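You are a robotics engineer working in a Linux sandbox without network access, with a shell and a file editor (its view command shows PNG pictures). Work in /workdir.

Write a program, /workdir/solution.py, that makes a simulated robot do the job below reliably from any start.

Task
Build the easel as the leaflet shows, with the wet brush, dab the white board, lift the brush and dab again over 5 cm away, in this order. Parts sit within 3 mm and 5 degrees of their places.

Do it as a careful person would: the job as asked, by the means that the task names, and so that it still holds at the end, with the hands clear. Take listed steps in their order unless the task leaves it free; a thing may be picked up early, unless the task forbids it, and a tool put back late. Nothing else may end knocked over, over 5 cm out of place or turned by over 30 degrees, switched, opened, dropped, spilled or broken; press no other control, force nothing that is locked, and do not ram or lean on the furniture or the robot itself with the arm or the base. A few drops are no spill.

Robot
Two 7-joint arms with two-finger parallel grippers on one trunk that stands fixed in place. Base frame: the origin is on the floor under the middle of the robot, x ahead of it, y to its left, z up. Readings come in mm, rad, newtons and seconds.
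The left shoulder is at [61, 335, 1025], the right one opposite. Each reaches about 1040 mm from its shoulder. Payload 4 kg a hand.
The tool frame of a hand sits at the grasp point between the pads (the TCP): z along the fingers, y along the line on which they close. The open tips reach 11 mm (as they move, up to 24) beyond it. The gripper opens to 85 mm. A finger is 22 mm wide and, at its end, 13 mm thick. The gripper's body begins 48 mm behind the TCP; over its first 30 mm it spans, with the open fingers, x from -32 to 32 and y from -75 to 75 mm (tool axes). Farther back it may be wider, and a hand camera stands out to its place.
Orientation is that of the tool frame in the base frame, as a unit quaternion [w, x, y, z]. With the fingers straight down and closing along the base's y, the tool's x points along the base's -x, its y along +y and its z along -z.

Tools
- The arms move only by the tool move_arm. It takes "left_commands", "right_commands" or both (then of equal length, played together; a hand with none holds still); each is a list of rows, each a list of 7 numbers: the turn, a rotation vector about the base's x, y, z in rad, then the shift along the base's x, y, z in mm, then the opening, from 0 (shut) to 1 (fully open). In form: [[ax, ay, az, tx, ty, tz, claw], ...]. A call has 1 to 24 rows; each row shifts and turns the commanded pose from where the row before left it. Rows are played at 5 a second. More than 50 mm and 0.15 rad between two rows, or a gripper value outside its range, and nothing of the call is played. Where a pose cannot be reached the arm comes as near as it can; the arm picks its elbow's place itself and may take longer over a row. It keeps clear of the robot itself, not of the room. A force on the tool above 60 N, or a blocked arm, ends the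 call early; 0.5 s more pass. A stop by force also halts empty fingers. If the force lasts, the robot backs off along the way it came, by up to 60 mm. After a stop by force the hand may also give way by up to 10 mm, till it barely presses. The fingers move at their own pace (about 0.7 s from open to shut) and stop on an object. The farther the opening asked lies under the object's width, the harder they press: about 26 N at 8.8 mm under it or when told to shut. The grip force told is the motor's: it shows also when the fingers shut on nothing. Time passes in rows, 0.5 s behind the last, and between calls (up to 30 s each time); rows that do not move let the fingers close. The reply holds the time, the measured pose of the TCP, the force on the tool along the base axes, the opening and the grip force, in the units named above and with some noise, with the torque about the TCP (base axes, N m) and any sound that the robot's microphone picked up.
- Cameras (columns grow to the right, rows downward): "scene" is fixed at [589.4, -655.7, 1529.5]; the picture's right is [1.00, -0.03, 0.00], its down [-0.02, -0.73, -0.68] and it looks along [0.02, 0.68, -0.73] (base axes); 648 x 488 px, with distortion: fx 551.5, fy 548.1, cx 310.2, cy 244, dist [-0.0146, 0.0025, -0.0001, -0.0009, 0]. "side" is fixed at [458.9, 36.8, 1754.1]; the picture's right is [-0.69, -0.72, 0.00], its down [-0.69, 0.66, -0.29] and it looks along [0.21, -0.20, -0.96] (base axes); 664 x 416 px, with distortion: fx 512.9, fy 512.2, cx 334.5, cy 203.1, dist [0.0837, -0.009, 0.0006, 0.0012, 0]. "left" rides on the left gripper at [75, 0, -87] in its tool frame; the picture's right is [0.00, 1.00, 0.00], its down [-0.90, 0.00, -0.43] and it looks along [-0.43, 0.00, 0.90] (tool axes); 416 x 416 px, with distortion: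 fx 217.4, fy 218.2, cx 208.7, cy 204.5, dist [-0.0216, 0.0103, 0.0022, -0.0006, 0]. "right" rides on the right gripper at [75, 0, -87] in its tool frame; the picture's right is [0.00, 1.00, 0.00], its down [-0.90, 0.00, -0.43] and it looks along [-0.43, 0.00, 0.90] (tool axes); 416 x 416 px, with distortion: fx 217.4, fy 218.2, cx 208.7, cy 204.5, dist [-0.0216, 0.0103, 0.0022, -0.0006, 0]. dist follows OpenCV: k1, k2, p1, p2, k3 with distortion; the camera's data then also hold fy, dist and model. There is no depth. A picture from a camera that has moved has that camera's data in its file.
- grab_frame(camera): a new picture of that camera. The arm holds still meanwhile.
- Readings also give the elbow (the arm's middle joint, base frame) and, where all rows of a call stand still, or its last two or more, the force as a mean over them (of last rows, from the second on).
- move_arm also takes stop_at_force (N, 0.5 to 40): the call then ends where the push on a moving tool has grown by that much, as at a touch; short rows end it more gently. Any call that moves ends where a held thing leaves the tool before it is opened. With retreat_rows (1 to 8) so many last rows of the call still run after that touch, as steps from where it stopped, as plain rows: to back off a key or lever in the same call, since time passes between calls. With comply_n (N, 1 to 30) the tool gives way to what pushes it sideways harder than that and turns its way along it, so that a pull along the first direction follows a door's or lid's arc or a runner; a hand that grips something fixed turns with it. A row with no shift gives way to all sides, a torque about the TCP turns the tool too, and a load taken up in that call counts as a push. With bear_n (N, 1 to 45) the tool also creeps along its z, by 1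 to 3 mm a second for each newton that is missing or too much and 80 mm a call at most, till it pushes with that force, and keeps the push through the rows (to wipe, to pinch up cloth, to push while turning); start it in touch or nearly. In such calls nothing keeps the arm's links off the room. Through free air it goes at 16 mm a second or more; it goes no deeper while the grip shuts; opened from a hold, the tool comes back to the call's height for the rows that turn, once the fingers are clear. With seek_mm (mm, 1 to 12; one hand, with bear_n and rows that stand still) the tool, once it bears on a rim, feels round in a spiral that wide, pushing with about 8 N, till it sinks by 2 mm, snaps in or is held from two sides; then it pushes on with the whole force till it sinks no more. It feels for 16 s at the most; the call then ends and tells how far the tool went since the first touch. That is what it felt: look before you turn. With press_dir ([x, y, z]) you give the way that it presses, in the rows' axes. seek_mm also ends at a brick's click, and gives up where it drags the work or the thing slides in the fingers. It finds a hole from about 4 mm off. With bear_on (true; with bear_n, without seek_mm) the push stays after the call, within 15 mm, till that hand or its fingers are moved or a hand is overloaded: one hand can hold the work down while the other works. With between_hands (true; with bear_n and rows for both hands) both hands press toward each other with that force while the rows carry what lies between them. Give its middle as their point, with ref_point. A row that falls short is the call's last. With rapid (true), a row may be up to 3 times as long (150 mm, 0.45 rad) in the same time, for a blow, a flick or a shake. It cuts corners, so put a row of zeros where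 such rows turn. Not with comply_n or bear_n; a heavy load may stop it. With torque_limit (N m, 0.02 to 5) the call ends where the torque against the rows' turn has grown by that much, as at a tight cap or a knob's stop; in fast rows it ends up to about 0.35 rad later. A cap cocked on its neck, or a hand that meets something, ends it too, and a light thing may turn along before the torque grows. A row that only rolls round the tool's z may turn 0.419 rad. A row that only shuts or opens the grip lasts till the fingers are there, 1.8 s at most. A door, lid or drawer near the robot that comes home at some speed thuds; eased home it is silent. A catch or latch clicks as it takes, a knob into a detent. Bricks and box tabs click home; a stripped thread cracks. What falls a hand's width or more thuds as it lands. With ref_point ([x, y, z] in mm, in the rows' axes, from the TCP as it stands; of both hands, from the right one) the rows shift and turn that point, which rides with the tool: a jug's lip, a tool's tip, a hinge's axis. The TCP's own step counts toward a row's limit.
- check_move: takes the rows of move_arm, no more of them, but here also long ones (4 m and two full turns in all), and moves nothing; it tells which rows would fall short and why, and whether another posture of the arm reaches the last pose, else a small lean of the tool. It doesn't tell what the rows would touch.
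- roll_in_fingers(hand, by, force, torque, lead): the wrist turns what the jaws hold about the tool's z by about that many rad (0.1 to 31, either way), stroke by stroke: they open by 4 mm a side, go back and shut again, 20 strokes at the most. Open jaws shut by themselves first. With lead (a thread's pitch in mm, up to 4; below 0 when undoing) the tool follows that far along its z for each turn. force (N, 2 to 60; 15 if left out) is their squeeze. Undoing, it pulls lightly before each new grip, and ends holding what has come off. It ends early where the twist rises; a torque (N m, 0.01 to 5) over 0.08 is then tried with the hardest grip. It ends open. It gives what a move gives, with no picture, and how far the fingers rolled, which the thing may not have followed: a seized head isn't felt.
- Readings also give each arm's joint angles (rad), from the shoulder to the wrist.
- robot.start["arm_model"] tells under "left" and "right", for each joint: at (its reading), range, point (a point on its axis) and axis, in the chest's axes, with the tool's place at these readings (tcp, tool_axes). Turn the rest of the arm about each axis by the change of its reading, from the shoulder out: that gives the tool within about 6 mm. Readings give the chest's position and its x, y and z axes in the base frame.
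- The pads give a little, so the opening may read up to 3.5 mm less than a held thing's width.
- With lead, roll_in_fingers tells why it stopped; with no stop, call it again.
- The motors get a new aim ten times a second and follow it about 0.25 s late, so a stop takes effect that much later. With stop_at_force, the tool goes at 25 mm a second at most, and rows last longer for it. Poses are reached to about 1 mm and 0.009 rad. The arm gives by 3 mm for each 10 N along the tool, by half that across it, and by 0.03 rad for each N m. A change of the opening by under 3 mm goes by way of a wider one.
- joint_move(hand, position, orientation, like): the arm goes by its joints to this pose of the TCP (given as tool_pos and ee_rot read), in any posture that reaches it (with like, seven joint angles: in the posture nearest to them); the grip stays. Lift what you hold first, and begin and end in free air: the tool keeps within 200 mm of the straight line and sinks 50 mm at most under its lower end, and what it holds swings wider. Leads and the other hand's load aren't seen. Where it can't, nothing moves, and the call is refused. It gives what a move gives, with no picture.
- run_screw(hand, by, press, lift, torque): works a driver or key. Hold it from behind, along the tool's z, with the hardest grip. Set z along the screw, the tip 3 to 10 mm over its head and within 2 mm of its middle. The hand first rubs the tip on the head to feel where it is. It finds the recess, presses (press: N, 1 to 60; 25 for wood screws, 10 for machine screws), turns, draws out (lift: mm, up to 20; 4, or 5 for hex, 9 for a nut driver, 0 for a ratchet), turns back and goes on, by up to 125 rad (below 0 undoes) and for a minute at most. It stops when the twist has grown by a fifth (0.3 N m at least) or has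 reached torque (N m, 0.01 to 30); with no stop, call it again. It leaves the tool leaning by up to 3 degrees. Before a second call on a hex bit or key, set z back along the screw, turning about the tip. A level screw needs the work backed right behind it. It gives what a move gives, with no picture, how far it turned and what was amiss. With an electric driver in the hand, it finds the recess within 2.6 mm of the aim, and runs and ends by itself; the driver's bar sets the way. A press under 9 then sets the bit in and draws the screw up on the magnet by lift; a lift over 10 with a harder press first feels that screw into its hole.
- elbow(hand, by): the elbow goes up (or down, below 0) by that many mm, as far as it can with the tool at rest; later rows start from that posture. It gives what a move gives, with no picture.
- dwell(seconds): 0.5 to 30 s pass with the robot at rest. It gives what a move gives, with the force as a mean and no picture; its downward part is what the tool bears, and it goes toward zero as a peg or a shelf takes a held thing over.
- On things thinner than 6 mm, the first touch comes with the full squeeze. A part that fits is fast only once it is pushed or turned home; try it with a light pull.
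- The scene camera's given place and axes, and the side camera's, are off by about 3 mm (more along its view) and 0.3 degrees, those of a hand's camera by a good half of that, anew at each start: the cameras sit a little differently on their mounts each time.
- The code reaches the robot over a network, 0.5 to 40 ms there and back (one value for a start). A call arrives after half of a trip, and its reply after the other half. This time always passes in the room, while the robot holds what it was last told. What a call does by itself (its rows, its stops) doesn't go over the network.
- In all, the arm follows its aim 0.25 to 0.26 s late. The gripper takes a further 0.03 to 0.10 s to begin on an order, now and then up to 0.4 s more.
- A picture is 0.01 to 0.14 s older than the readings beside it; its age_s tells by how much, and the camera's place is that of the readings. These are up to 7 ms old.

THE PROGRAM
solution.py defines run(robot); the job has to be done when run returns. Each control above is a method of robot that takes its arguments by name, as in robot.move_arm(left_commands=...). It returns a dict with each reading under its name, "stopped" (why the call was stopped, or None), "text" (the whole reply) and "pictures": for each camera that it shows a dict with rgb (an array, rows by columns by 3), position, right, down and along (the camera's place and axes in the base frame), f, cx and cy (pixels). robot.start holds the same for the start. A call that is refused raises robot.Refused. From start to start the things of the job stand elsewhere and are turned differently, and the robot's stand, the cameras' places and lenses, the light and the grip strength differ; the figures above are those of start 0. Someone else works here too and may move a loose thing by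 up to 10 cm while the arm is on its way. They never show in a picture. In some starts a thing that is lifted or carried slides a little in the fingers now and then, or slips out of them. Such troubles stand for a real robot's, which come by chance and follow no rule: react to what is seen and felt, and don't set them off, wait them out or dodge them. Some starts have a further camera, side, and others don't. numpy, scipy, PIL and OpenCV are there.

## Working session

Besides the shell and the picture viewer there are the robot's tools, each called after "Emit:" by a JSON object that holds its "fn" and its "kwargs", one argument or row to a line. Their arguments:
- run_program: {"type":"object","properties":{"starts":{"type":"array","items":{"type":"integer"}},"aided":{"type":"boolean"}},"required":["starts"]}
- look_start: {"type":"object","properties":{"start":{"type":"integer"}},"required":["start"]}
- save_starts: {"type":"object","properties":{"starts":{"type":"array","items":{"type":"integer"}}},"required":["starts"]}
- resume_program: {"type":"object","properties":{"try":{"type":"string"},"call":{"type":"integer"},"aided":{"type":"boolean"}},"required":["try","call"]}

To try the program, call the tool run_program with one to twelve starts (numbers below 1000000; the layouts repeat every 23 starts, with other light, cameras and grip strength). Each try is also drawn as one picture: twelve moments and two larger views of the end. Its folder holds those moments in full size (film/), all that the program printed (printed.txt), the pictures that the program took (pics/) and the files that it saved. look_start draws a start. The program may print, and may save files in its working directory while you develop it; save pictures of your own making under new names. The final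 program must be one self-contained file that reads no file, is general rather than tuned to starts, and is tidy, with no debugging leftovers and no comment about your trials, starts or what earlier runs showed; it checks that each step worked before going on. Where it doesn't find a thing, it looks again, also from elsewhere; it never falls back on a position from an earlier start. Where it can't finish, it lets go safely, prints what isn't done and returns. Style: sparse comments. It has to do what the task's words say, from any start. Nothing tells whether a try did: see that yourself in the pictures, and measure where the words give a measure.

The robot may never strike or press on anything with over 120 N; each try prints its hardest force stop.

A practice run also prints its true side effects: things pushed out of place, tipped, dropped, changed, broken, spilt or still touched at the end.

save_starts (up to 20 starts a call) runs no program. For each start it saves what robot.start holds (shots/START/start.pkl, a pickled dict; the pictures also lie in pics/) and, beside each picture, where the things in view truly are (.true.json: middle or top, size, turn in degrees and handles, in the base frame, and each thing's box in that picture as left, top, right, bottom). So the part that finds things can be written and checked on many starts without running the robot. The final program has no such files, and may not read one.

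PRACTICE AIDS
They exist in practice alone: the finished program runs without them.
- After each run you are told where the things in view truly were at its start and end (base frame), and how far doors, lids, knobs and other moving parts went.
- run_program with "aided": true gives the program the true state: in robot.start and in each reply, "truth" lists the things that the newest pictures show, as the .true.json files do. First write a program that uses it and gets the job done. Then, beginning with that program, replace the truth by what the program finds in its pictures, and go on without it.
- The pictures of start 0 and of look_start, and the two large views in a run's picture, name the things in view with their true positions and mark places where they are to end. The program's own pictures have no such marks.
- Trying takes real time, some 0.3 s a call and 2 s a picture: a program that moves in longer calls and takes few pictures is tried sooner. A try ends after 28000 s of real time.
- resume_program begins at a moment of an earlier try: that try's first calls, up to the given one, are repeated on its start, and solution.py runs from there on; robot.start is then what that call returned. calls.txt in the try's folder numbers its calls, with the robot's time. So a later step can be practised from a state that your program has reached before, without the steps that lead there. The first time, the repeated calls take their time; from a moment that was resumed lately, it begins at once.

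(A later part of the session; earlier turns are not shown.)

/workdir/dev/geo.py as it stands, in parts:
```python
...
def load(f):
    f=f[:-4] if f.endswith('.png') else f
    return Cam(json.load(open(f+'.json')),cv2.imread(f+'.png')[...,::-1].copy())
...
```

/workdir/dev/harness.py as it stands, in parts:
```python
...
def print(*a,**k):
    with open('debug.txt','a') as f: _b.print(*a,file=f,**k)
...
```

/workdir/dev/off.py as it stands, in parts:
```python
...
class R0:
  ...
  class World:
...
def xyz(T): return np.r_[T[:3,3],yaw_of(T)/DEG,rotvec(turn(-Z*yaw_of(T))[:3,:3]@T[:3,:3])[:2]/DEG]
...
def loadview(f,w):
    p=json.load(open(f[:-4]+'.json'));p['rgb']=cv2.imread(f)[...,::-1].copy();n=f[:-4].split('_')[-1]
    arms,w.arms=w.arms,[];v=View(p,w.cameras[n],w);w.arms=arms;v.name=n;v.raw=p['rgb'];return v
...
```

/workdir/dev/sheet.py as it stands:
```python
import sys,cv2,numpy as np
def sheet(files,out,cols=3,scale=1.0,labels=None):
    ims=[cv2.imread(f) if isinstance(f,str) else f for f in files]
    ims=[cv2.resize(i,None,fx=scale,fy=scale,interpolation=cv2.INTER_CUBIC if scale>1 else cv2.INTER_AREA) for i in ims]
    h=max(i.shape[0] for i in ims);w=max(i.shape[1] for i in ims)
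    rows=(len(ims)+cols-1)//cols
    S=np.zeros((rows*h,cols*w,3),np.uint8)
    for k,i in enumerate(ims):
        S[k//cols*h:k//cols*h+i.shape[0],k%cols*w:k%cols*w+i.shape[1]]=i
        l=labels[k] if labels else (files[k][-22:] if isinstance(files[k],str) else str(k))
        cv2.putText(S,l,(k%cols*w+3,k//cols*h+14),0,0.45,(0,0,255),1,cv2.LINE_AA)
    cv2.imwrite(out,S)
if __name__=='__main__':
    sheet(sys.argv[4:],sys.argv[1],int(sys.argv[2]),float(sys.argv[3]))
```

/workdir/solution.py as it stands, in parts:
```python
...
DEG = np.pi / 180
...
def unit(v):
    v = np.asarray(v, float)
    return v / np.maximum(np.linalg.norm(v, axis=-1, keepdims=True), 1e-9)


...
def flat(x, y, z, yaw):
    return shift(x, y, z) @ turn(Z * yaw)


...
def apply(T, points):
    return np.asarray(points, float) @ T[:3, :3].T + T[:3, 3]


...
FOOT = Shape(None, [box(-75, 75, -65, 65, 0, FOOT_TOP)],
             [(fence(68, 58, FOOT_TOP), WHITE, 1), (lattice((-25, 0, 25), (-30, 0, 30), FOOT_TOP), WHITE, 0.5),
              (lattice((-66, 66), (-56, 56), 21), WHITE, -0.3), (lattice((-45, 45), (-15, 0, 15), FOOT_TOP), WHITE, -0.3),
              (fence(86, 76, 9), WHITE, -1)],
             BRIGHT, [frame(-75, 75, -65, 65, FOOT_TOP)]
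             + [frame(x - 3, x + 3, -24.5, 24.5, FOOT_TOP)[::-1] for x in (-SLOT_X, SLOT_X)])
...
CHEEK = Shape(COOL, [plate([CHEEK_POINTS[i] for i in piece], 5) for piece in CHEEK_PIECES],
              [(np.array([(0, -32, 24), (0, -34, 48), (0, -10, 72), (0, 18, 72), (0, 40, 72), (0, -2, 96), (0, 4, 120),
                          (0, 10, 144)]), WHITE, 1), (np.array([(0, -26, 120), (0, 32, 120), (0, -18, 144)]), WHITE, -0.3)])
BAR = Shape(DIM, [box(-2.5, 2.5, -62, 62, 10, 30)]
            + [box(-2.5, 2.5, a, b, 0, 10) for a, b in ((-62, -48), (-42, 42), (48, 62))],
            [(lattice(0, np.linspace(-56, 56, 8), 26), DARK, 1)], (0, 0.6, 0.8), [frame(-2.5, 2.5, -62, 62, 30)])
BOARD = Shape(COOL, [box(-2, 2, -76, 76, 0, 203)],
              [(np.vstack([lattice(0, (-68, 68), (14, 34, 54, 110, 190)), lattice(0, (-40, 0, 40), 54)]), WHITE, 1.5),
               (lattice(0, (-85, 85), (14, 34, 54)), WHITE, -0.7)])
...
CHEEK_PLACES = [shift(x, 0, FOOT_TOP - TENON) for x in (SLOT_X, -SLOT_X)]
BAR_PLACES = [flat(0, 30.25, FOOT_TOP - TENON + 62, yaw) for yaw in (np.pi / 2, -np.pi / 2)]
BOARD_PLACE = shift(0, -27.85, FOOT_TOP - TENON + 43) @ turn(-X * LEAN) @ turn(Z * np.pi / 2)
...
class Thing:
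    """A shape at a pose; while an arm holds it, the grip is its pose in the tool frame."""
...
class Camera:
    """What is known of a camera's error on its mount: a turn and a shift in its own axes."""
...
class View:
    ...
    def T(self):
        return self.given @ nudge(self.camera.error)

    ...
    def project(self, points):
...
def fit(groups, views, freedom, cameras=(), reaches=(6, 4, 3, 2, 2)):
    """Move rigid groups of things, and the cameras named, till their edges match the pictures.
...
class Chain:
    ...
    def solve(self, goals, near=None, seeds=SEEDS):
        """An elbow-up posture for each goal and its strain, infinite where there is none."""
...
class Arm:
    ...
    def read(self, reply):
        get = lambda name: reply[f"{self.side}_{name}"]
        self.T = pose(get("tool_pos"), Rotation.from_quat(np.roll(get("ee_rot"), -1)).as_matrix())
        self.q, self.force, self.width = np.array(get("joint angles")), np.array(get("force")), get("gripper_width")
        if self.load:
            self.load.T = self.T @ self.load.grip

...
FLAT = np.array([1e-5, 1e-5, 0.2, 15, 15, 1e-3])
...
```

View /workdir/runs/047_start204/film.png

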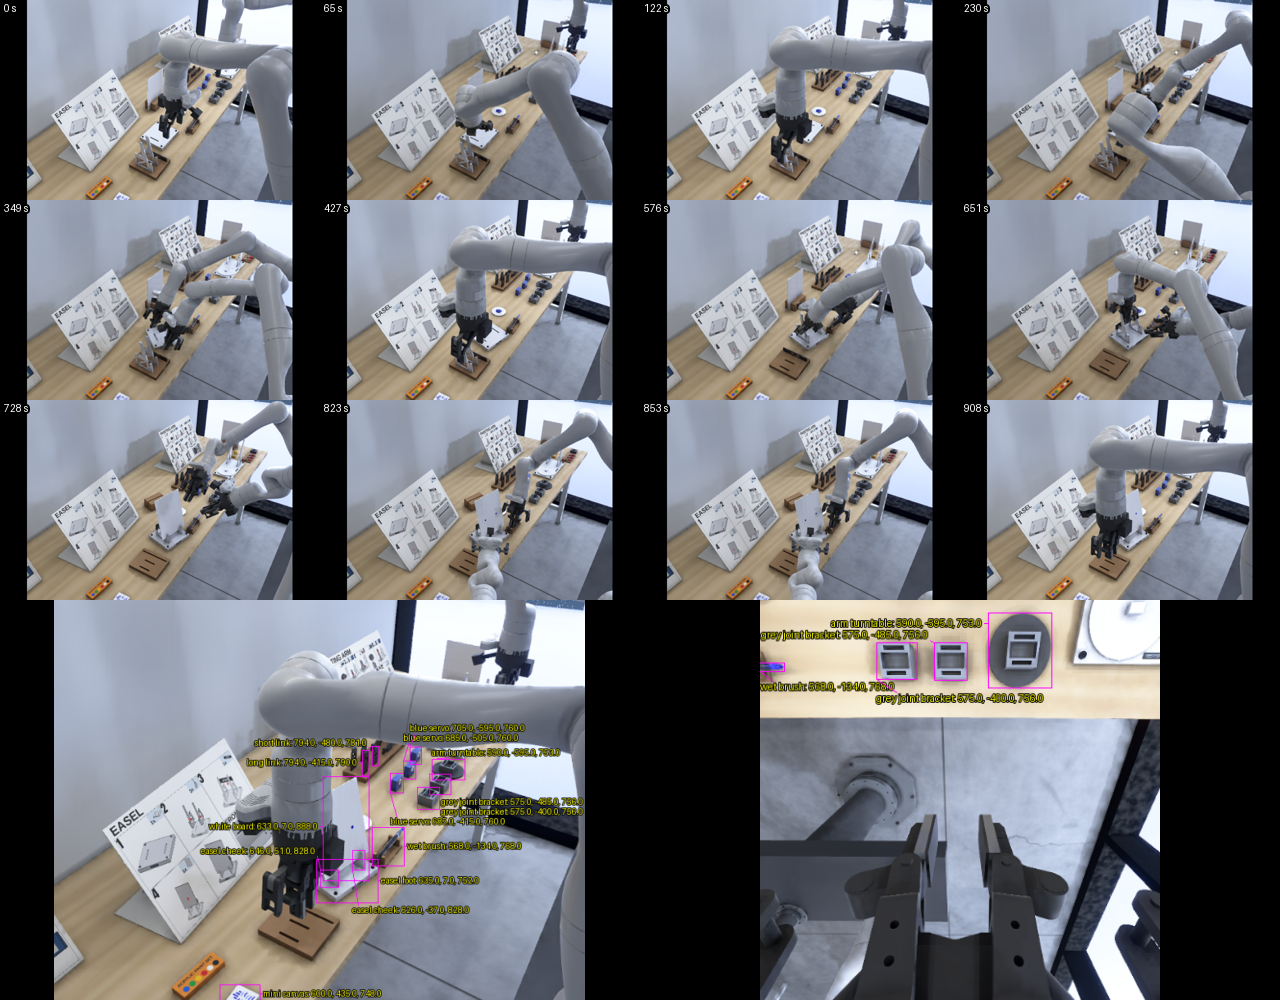

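```bash
cd /workdir; ls runs/047_start200/pics | tail -24; cat runs/047_start200/pics/$(ls runs/047_start200/pics | grep json | tail -1); echo; cat dev/remeasure.py; awk '{print $0}' runs/047_start204/calls.txt | head -5; awk '{print $2,$3}' runs/047_start204/calls.txt | cut -d' ' -f2 | sort | uniq -c
```

```text
323_left.json
323_left.png
326_scene.json
326_scene.png
327_side.json
327_side.png
328_right.json
328_right.png
331_scene.json
331_scene.png
332_side.json
332_side.png
333_right.json
333_right.png
336_scene.json
336_scene.png
337_side.json
337_side.png
338_right.json
338_right.png
344_left.json
344_left.png
348_right.json
348_right.png
{"position": [531.5, -127.7, 1042.3], "right": [0.8998, -0.4364, 0.0014], "down": [-0.3857, -0.7971, -0.4646], "along": [0.2038, 0.4175, -0.8855], "f": 217.4, "cx": 208.7, "cy": 204.5, "fy": 218.2, "dist": [-0.0216, 0.0103, 0.0022, -0.0006, 0], "model": "radial", "age_s": 0.024}
# re-measure the easel's parts in a run's own pictures: remeasure.py RUN footx footy yaw from  groups...
exec(open('/workdir/dev/off.py').read())
run=glob.glob('/workdir/runs/'+sys.argv[1]+'*')[0];fx,fy,fyaw=map(float,sys.argv[2:5]);lo=int(sys.argv[5])
w=World(R0(pickle.load(open('/workdir/shots/0/start.pkl','rb'))));w.cameras['side']=Camera(.3,3);w.edge=480
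files=sorted(f for f in glob.glob(run+'/pics/*.png') if f[-8:] in('left.png','ight.png'));num=lambda f:int(os.path.basename(f)[:3])
foot=Thing('foot',FOOT,flat(fx,fy,740,fyaw*DEG));w.things=[foot]
V=[];
for f in files:
    if num(f)>=lo: v=loadview(f,w);v.i=num(f);V.append(v)
fit([[foot]],V,FLAT/(1,1,10,10,10,1),[w.cameras['left'],w.cameras['right']]);F=foot.T;print(xyz(F),w.cameras['left'].error,w.cameras['right'].error)
parts=[Thing('c+',CHEEK,foot.T@CHEEK_PLACES[0]),Thing('c-',CHEEK,foot.T@CHEEK_PLACES[1]),Thing('bar',BAR,foot.T@BAR_PLACES[0]),Thing('board',BOARD,foot.T@BOARD_PLACE)]
places=CHEEK_PLACES+[BAR_PLACES[0],BOARD_PLACE];w.things+=parts
groups=[]
for v in V:
    if groups and v.i-groups[-1][-1].i<=(1 if v.i<V[-1].i else 4): groups[-1].append(v)
    else: groups.append([v])
for vs in groups:
    foot.T=F
    for p,pl in zip(parts,places): p.T=foot.T@pl
    s=fit([[foot]],vs,FLAT,reaches=(5,3,2,2));n=np.sum(foot.matches,0)[0]
    if n<40: continue
    o=f'{[v.i for v in vs]} foot {s:.2f}/{n:.0f} {xyz(inv(F)@foot.T)[[0,1,3]].round(1)}'
    for p,pl in zip(parts,places):
        s=fit([[p]],vs,np.array([.05,.05,.05,4,4,2]),reaches=(5,3,2,2));n=np.sum(p.matches,0)[0]
        if n>25 and s>.4: o+=f' | {p.name} {s:.2f}/{n:.0f} {(apply(inv(F)@p.T,p.shape.centre)-apply(pl,p.shape.centre)).round(1)}'
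    print(o)
if len(sys.argv)>6:
    for p,pl in zip(parts,places): p.T=F@pl
    foot.T=F;ims=[draw(v,w.things,size=620) for v in V if str(v.i) in sys.argv[6:]]
    cv2.imwrite('/workdir/out/p.png',np.hstack([cv2.copyMakeBorder(i,0,640-i.shape[0],0,0,0) for i in ims]))
1 5.7 s move_arm
2 7.0 s move_arm
3 7.9 s move_arm
4 10.0 s elbow
5 15.5 s move_arm
    457 s
```

```bash
cd /workdir; cat > dev/marks.py <<'EOF'
import sys,glob,os,json,cv2,numpy as np
ims=[]
for run in sorted(glob.glob('/workdir/runs/'+sys.argv[1]+'*')):
    files=sorted((f for f in glob.glob(run+'/pics/*.png') if f[-8:] in('left.png','ight.png')),key=lambda f:int(os.path.basename(f).split('_')[0]))
    pair=[]
    for f in files[-2:]:
        im=cv2.imread(f)[95:315,125:295]
        im=cv2.resize(im,None,fx=1.25,fy=1.25,interpolation=cv2.INTER_CUBIC)
        cv2.putText(im,run.split('start')[-1],(4,16),0,.55,(0,0,255),2)
        pair.append(im)
    ims.append(np.hstack(pair))
while len(ims)%3: ims.append(ims[0]*0)
cv2.imwrite('/workdir/out/marks.png',np.vstack([np.hstack(ims[i:i+3]) for i in range(0,len(ims),3)]))
EOF
python dev/marks.py 047; awk '{print $1,$2,$4}' runs/047_start204/calls.txt | awk '$3!="move_arm" && $3!="grab_frame" && $3!="check_move"' | tr '\n' ';'
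```

```text
4 10.0 elbow;44 104.7 elbow;50 117.3 elbow;75 166.8 elbow;84 186.0 elbow;91 199.8 elbow;119 269.3 elbow;124 283.0 elbow;126 308.9 joint_move;161 360.8 elbow;218 464.1 elbow;242 513.4 elbow;245 523.0 elbow;278 587.7 elbow;316 656.2 elbow;335 693.8 elbow;445 878.6 elbow;452 895.8 elbow;
```

View /workdir/out/marks.png

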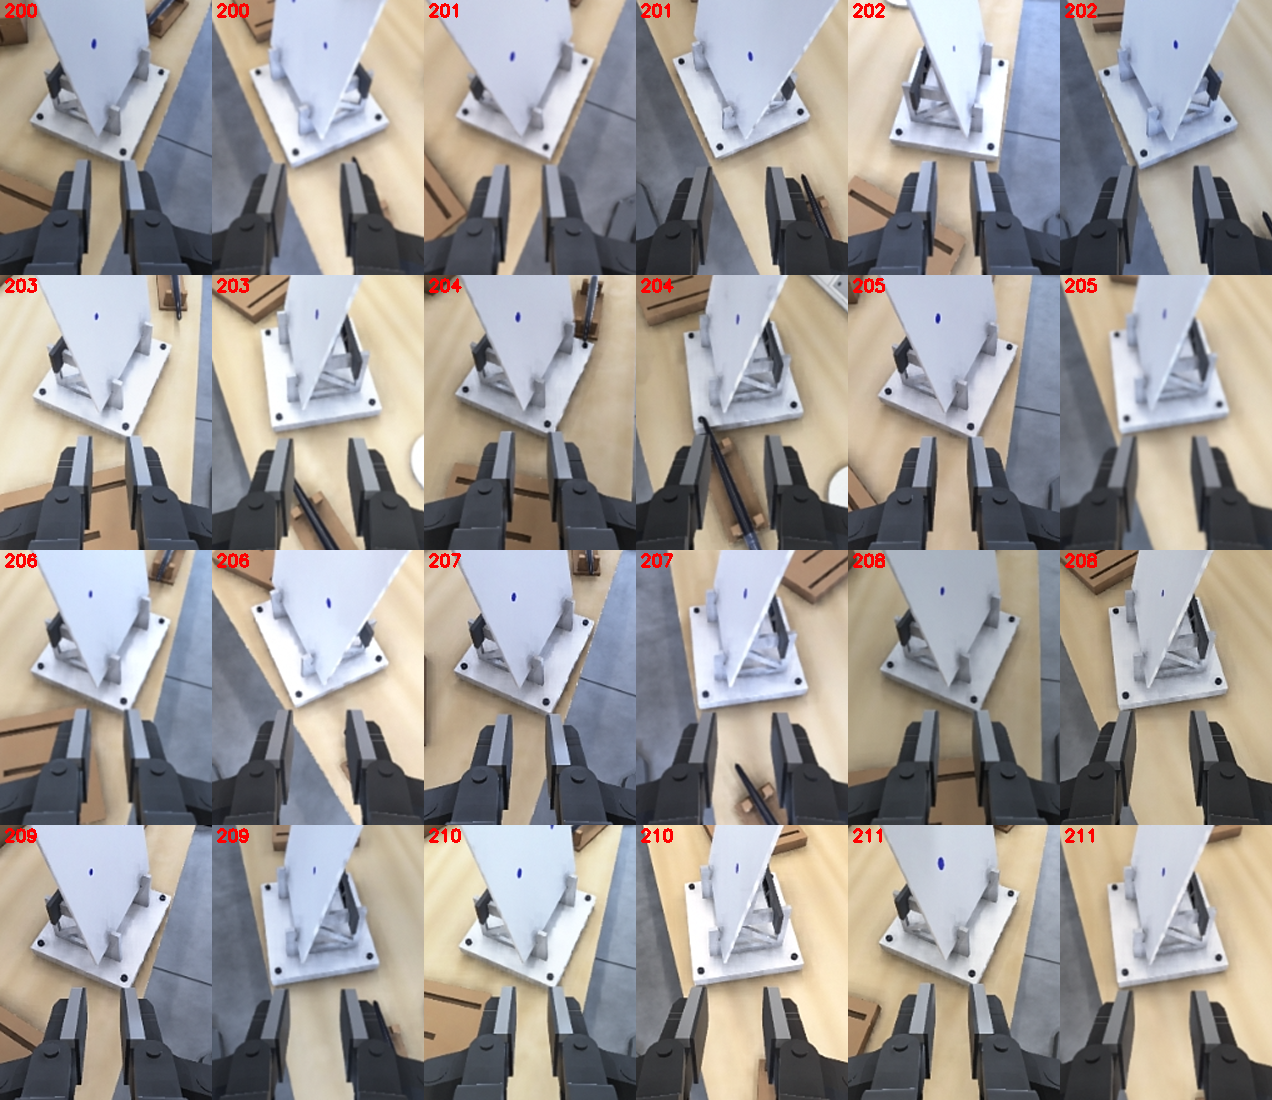

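```bash
cd /workdir; cat dev/off.py; grep -n "^BOARD_PLACE\|^DAB_HEIGHT\|^BOARD \|^BOARD=\|^FOOT\b\|^CHEEK_PLACES\|^BAR_PLACES" -A2 solution.py | head -40; grep -n "def look_from" -A28 solution.py; grep -n "def dab(" -A16 solution.py
```

```text
# offline harness: rebuild Views from a run's log.pkl
import sys,pickle,glob,time,os
sys.path.insert(0,'/workdir/dev')
from sheet import sheet
open('/tmp/all.py','w').write(''.join(open(f).read() for f in sorted(glob.glob('/workdir/src/*.py'))));exec(compile(open('/tmp/all.py').read(),'/tmp/all.py','exec'))
np.set_printoptions(precision=2,suppress=True,linewidth=200)
class R0:
    def __init__(s,start): s.start=start
if 'World' not in globals():
  class World:
    def __init__(s,robot):
        s.things=[];s.table=740.
        s.arms=[Arm(robot,k,s) for k in ('left','right')];s.arms[0].other,s.arms[1].other=s.arms[::-1]
        s.cameras={'left':Camera(.2,2),'right':Camera(.2,2),'scene':Camera(.3,3),'side':Camera(.3,3)}
def replay(run):
    run=glob.glob(f'/workdir/runs/{run}*')[0]
    log=pickle.load(open(run+'/log.pkl','rb'));w=World(R0(log[0][2]));V=[];truth={}
    for i,(n,k,r) in enumerate(log):
        if 'left_tool_pos' in r:
            for a in w.arms: a.read(r)
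        for t in r.get('truth',[]): truth[(t['name'],tuple(t['centre']))]=t
        if n in('grab_frame','start'):
            for c,p in r['pictures'].items():
                if n=='start' and c in('left','right'): continue
                v=View(p,w.cameras[c],w);v.name=c;v.i=i;v.raw=p['rgb'];V.append(v)
    T={}
    for (n,c),t in truth.items(): T.setdefault(n,[]).append(t)
    return w,V,T,log
def P(t,z,d=0): return flat(*t['centre'][:2],z,(t['yaw']+d)*DEG)
def xyz(T): return np.r_[T[:3,3],yaw_of(T)/DEG,rotvec(turn(-Z*yaw_of(T))[:3,:3]@T[:3,:3])[:2]/DEG]
def draw(v,things,k=4,pad=12,reach=2,others=None,size=None):
    pts=np.vstack([v.project(apply(v.place(t),t.shape.corners)) for t in things]);h,w=v.raw.shape[:2]
    a=np.clip(pts.min(0)-pad,0,(w-8,h-8)).astype(int);b=np.clip(pts.max(0)+pad,a+8,(w,h)).astype(int)
    if size: k=size/max(b-a)
    im=cv2.resize(v.raw[a[1]:b[1],a[0]:b[0],::-1],None,fx=k,fy=k,interpolation=cv2.INTER_CUBIC)
    for t in things:
        p,g,o,s,pl=v.edges(t,reach);s=s/pl
        if not len(p): continue
        u=v.project(p);n=unit(v.project(p+unit(g)*.1)-u)
        for ui,ni,oi,si in zip(u,n,o,s):
            q=((ui-a+.5)*k-.5)*16;cv2.circle(im,tuple(int(x) for x in q),20,(0,200,0) if si>.3 and abs(oi)<1 else (0,0,255),-1,cv2.LINE_AA,4)
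    return im
def rect(v,T,ax,xr,yr,res,off=0,step=10):
    import geo
    xs=np.arange(xr[0],xr[1],res);ys=np.arange(yr[1],yr[0],-res);E=np.eye(3)
    Pn=xs[None,:,None]*E[ax[0]]+ys[:,None,None]*E[ax[1]]+off*E[3-ax[0]-ax[1]]
    uv=v.project(apply(T,Pn)).astype(np.float32)
    return geo.grid(cv2.remap(v.raw,uv[...,0],uv[...,1],cv2.INTER_CUBIC),xr,yr,res,step)[...,::-1].copy()
import json
def loadview(f,w):
    p=json.load(open(f[:-4]+'.json'));p['rgb']=cv2.imread(f)[...,::-1].copy();n=f[:-4].split('_')[-1]
    arms,w.arms=w.arms,[];v=View(p,w.cameras[n],w);w.arms=arms;v.name=n;v.raw=p['rgb'];return v
def cal(run):
    w,V,T,log=replay(run);foot=Thing('foot',FOOT,P(T['easel foot'][-1],740));H=[v for v in V if v.name in('left','right')]
    fit([[foot]],H,np.array([.001,.001,.1,10,10,3]),[w.cameras['left'],w.cameras['right']]);w.things.append(foot)
    return w,H,T,foot
World.debug=[]
def groups(z=740):
    mk=lambda n,s,x,h:Thing(n,s,shift(x,0,z+h))
    return [[mk('foot',FOOT,0,0)],[mk('tray',TRAY,0,0),mk('c0',CHEEK,-42,6),mk('c1',CHEEK,0,6),mk('bar',BAR,42,9)],[mk('block',BLOCK,0,0),mk('board',BOARD,0,6)],[mk('rest',REST,0,0),mk('brush',BRUSH,0,28)]]
def hmap(w):
    im=cv2.applyColorMap(np.uint8(np.clip(w.heights*1.3+40*(w.heights>0),0,255)),cv2.COLORMAP_JET);im[w.heights==0]=255;im=cv2.resize(im,None,fx=4,fy=4,interpolation=0)
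    for t in w.things:
        p=cv2.convexHull(np.int32(((apply(t.T,t.shape.corners)-w.origin)[:,[1,0]]/CELL+.5)*4));cv2.polylines(im,[p],True,(0,0,0),1)
    e=int(((w.edge-w.origin[0])/CELL+.5)*4);im[e]=0
    return im[::-1,::-1].copy()
def layout(s):
    import geo
    T=geo.truth(s)
    for o in (s+23,):
        if os.path.exists(f'/workdir/shots/{o}'):
            for k,v in geo.truth(o).items(): T.setdefault(k,v)
    G=groups();carry(G[0],P(T['easel foot'][0],740))
    b=T['cross bar'][0] if 'cross bar' in T else None
    c=T['easel cheek'];yaw=c[0]['yaw'];c=max(c,key=lambda t:-t['centre'][1]);
    if len(T['easel cheek'])<2 and b: carry(G[1],P(b,740,-90)@shift(-42,0,0))
    else: carry(G[1],P(c,740)@shift(0,-1,0))
    carry(G[2],P(T['white board'][0],740,90));carry(G[3],P(T["wet brush"][0],740,-90))
    return G,T
def loadjob(f):
    "state pickle -> job (no robot)"
    g=globals()
    if '_U' not in g: exec(open('/workdir/dev/harness.py').read().split('def mark')[0].replace('def print(','def _dprint('),g)
    return undump(glob.glob('/workdir/runs/'+f)[0])
def rerun(job,run,lo=0,hi=9999,names=None):
    "views of a run's log, made with the job's world"
    log=pickle.load(open(glob.glob(f'/workdir/runs/{run}*')[0]+'/log.pkl','rb'));w=job.world;V=[]
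    for i,(n,k,r) in enumerate(log):
        if i>hi: break
        if 'left_tool_pos' in r:
            for a in w.arms: a.read(r)
        if n=='grab_frame' and i>=lo:
            for c,p in r['pictures'].items():
                if names and c not in names: continue
                v=View(p,w.cameras[c],w);v.name=c;v.i=i;v.raw=p['rgb'];V.append(v)
    return V,log
213:FOOT = Shape(None, [box(-75, 75, -65, 65, 0, FOOT_TOP)],
214-             [(fence(68, 58, FOOT_TOP), WHITE, 1), (lattice((-25, 0, 25), (-30, 0, 30), FOOT_TOP), WHITE, 0.5),
215-              (lattice((-66, 66), (-56, 56), 21), WHITE, -0.3), (lattice((-45, 45), (-15, 0, 15), FOOT_TOP), WHITE, -0.3),
--
231:BOARD = Shape(COOL, [box(-2, 2, -76, 76, 0, 203)],
232-              [(np.vstack([lattice(0, (-68, 68), (14, 34, 54, 110, 190)), lattice(0, (-40, 0, 40), 54)]), WHITE, 1.5),
233-               (lattice(0, (-85, 85), (14, 34, 54)), WHITE, -0.7)])
--
247:CHEEK_PLACES = [shift(x, 0, FOOT_TOP - TENON) for x in (SLOT_X, -SLOT_X)]
248:BAR_PLACES = [flat(0, 30.25, FOOT_TOP - TENON + 62, yaw) for yaw in (np.pi / 2, -np.pi / 2)]
249:BOARD_PLACE = shift(0, -27.85, FOOT_TOP - TENON + 43) @ turn(-X * LEAN) @ turn(Z * np.pi / 2)
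250-BRUSH_PLACES = [shift(0, y, 28) for y in (0, 10, -10)]
251:DAB_HEIGHT = 90.0
252-
253-
1350:    def look_from(self, arm, *where):
1351-        try:
1352-            self.aim_camera(arm, *where)
1353-        except NoWay:
1354-            self.park(arm.other)
1355-            self.aim_camera(arm, *where)
1356-        return self.world.look(arm.side)
1357-
1358-    def survey(self):
1359-        world = self.world
1360-        for arm in sorted(world.arms, key=lambda arm: -abs(arm.T[1, 3])):
1361-            self.park(arm)
1362-        world.things.clear()
1363-        overview, missing = world.overview(), list(self.groups)
1364-        views = list(overview)
1365-        for spots in (((760, 410, 60), (690, 220, 10), (720, 50, 35)), ((800, 150, 0), (620, 0, 50)),
1366-                      ((760, 330, -15), (800, -60, 25))):
1367-            for arm, side in ((self.left, 1), (self.right, -1)):
1368-                for x, y, azimuth in spots:
1369-                    with suppress(NoWay):
1370-                        views.append(self.look_from(arm, np.array([x, side * y, world.table]), 400, -side * azimuth, 62))
1371-                self.park(arm)
1372-            for group in list(missing):
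1373-                world.things += group
1374-                if world.find(group, views, enough=0.36, swing=180):
1375-                    missing.remove(group)
1376-                    world.align(overview)
1377-                else:
1378-                    del world.things[-len(group):]
1985:    def dab(self):
1986-        """Touch the board with the brush, well away from any earlier mark, till a mark shows there."""
1987-        brush, foot = self.brush, self.foot
1988-        across = self.marks[0][1] + 70 if self.marks else -35
1989-        angles = lattice((0, 15, -15, 30, -30), (10, 25, -5, -20))
1990-
1991-        def poses(off):
1992-            return np.array([foot.T @ dab_pose(across, off, *pair) for pair in angles])
1993-
1994-        depths, planned = [0.8, 2, 3.5, 5, 6.5], None
1995-        for _ in range(10):
1996-            if planned is None or brush.has_slid(planned):
1997-                self.get(brush, foot, [dab_pose(0, -5, *pair) for pair in ((0, 10), (25, 10), (-25, 10), (0, -5), (0, -20))])
1998-                arm, planned = brush.holder, brush.grip
1999-            costs = np.abs(angles - (0, 10)).sum(1) / 30 + self.crowding(brush, poses(-5) @ inv(brush.grip))
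2000-            i = self.bring(brush, foot, poses(30), costs, poses(-5))
2001-            views = self.both_views()
```

```bash
cd /workdir; grep -n "def aim_camera" -A30 solution.py | head -50; cat > dev/judge.py <<'EOF'
# judge.py RUNPREFIX : re-measure the end state of unaided runs from their last pictures
exec(open('/workdir/dev/off.py').read())
tiles=[]
for run in sorted(glob.glob('/workdir/runs/'+sys.argv[1]+'*')):
    w=World(R0(pickle.load(open('/workdir/shots/0/start.pkl','rb'))));w.cameras['side']=Camera(.3,3);w.edge=480
    num=lambda f:int(os.path.basename(f).split('_')[0])
    files=sorted((f for f in glob.glob(run+'/pics/*.png') if f[-8:] in('left.png','ight.png')),key=num)
    V=[loadview(f,w) for f in files[-2:]]
    A=np.zeros((3,3));b=np.zeros(3)
    for f in files[-2:]:
        j=json.load(open(f[:-4]+'.json'));d=unit(np.array(j['along']));M=np.eye(3)-np.outer(d,d);A+=M;b+=M@j['position']
    c=np.linalg.solve(A,b)
    foot=Thing('foot',FOOT,flat(c[0],c[1],740,0))
    parts=[Thing('c+',CHEEK,np.eye(4)),Thing('c-',CHEEK,np.eye(4)),Thing('bar',BAR,np.eye(4)),Thing('board',BOARD,np.eye(4))]
    places=CHEEK_PLACES+[BAR_PLACES[0],BOARD_PLACE];w.things=[foot]+parts
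    best=None
    for yaw in np.arange(-150,-29,6):
        foot.T=flat(c[0],c[1],740,yaw*DEG)
        for p,pl in zip(parts,places): p.T=foot.T@pl
        s=fit([w.things],V,FLAT,reaches=(8,5,3,2))
        if best is None or s>best[0]: best=(s,foot.T.copy())
    foot.T=best[1]
    for p,pl in zip(parts,places): p.T=foot.T@pl
    fit([w.things],V,FLAT/(1,1,10,10,10,1),[w.cameras['left'],w.cameras['right']],reaches=(3,2,2));F=foot.T
    o=f'{run[-3:]} fit {best[0]:.2f} foot {xyz(F)[[0,1,3]].round(1)}'
    row=[]
    for v in V:
        ys=np.arange(-80,80,.5);zs=np.arange(140,30,-.5)
        pts=np.stack(np.broadcast_arrays(-2.,-ys[None,:],zs[:,None]),-1)
        uv=v.project(apply(F@BOARD_PLACE,pts.reshape(-1,3))).reshape(len(zs),len(ys),2).astype(np.float32)
        im=cv2.remap(v.raw,uv[...,0],uv[...,1],cv2.INTER_CUBIC);f=im.astype(np.float32)
        dark=1-cv2.GaussianBlur(f[...,0],(0,0),2)/cv2.GaussianBlur(f[...,0],(0,0),16);dark[:,:30]=0;dark[:,-30:]=0;dark[:40]=0;dark[-40:]=0
        spots=[]
        for half in (slice(0,160),slice(160,320)):
            r,k=np.unravel_index(dark[:,half].argmax(),dark[:,half].shape);spots.append((ys[half][k],zs[r],dark[:,half].max()))
        o+=f' | gap {np.hypot(spots[0][0]-spots[1][0],spots[0][1]-spots[1][1]):.0f} ({spots[0][2]:.2f},{spots[1][2]:.2f})'
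        im=im[...,::-1].copy();cv2.putText(im,run[-3:],(4,16),0,.55,(0,0,255),2);row.append(im)
    print(o,flush=True);tiles.append(np.hstack(row))
while len(tiles)%2: tiles.append(tiles[0]*0)
cv2.imwrite('/workdir/out/marks.png',np.vstack([np.hstack(tiles[i:i+2]) for i in range(0,len(tiles),2)]))
EOF
time python dev/judge.py 047
```

```text
1342:    def aim_camera(self, arm, target, reach, azimuth, dip, roll=0):
1343-        """Bring the hand's camera to about there (angles in degrees), unless it is there already."""
1344-        options = lattice((0, 40, 90), (0, 15, -15, 30, -30), (0, 10, -10))
1345-        goals = np.array([viewpoint(target, reach + far, (azimuth + round_) * DEG, (dip + up) * DEG, roll * DEG)
1346-                          for far, round_, up in options])
1347-        if not (np.abs(gap(goals, arm.T)) < np.repeat([0.08, 20], 3)).all(1).any():
1348-            arm.travel(goals, np.abs(options) @ (0.012, 0.03, 0.03), margin=25)
1349-
1350-    def look_from(self, arm, *where):
1351-        try:
1352-            self.aim_camera(arm, *where)
1353-        except NoWay:
1354-            self.park(arm.other)
1355-            self.aim_camera(arm, *where)
1356-        return self.world.look(arm.side)
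1357-
1358-    def survey(self):
1359-        world = self.world
1360-        for arm in sorted(world.arms, key=lambda arm: -abs(arm.T[1, 3])):
1361-            self.park(arm)
1362-        world.things.clear()
1363-        overview, missing = world.overview(), list(self.groups)
1364-        views = list(overview)
1365-        for spots in (((760, 410, 60), (690, 220, 10), (720, 50, 35)), ((800, 150, 0), (620, 0, 50)),
1366-                      ((760, 330, -15), (800, -60, 25))):
1367-            for arm, side in ((self.left, 1), (self.right, -1)):
1368-                for x, y, azimuth in spots:
1369-                    with suppress(NoWay):
1370-                        views.append(self.look_from(arm, np.array([x, side * y, world.table]), 400, -side * azimuth, 62))
1371-                self.park(arm)
1372-            for group in list(missing):
200 fit 0.65 foot [622.4  59.4 -90.7] | gap 71 (0.83,0.53) | gap 69 (0.57,0.53)
201 fit 0.68 foot [566.7 -43.  -90.9] | gap 73 (0.70,0.56) | gap 72 (0.81,0.78)
202 fit 0.75 foot [562.7 -32.5 -87.7] | gap 71 (0.37,0.47) | gap 73 (0.55,0.83)
203 fit 0.61 foot [ 612.7   74.2 -103.4] | gap 70 (0.72,0.76) | gap 70 (0.29,0.51)
204 fit 0.57 foot [ 633.1    4.2 -102.7] | gap 73 (0.82,0.67) | gap 70 (0.38,0.55)
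205 fit 0.78 foot [ 577.8   20.7 -102.4] | gap 72 (0.86,0.85) | gap 74 (0.21,0.35)
206 fit 0.35 foot [625.3 -10.6 -96.2] | gap 78 (0.66,0.67) | gap 70 (0.59,0.77)
207 fit 0.77 foot [566.7 -10.6 -94.8] | gap 75 (0.84,0.84) | gap 75 (0.34,0.57)
208 fit 0.65 foot [ 603.9   72.2 -106.9] | gap 72 (0.77,0.53) | gap 70 (0.51,0.62)
209 fit 0.64 foot [565.4 -32.4 -95.7] | gap 72 (0.84,0.83) | gap 73 (0.22,0.52)
210 fit 0.68 foot [580.7  26.4 -98.5] | gap 72 (0.82,0.77) | gap 71 (0.39,0.58)
211 fit 0.59 foot [588.4  32.3 -99.3] | gap 72 (0.77,0.81) | gap 72 (0.38,0.56)
real	2m33.301s
user	2m33.250s
sys	0m0.302s
```

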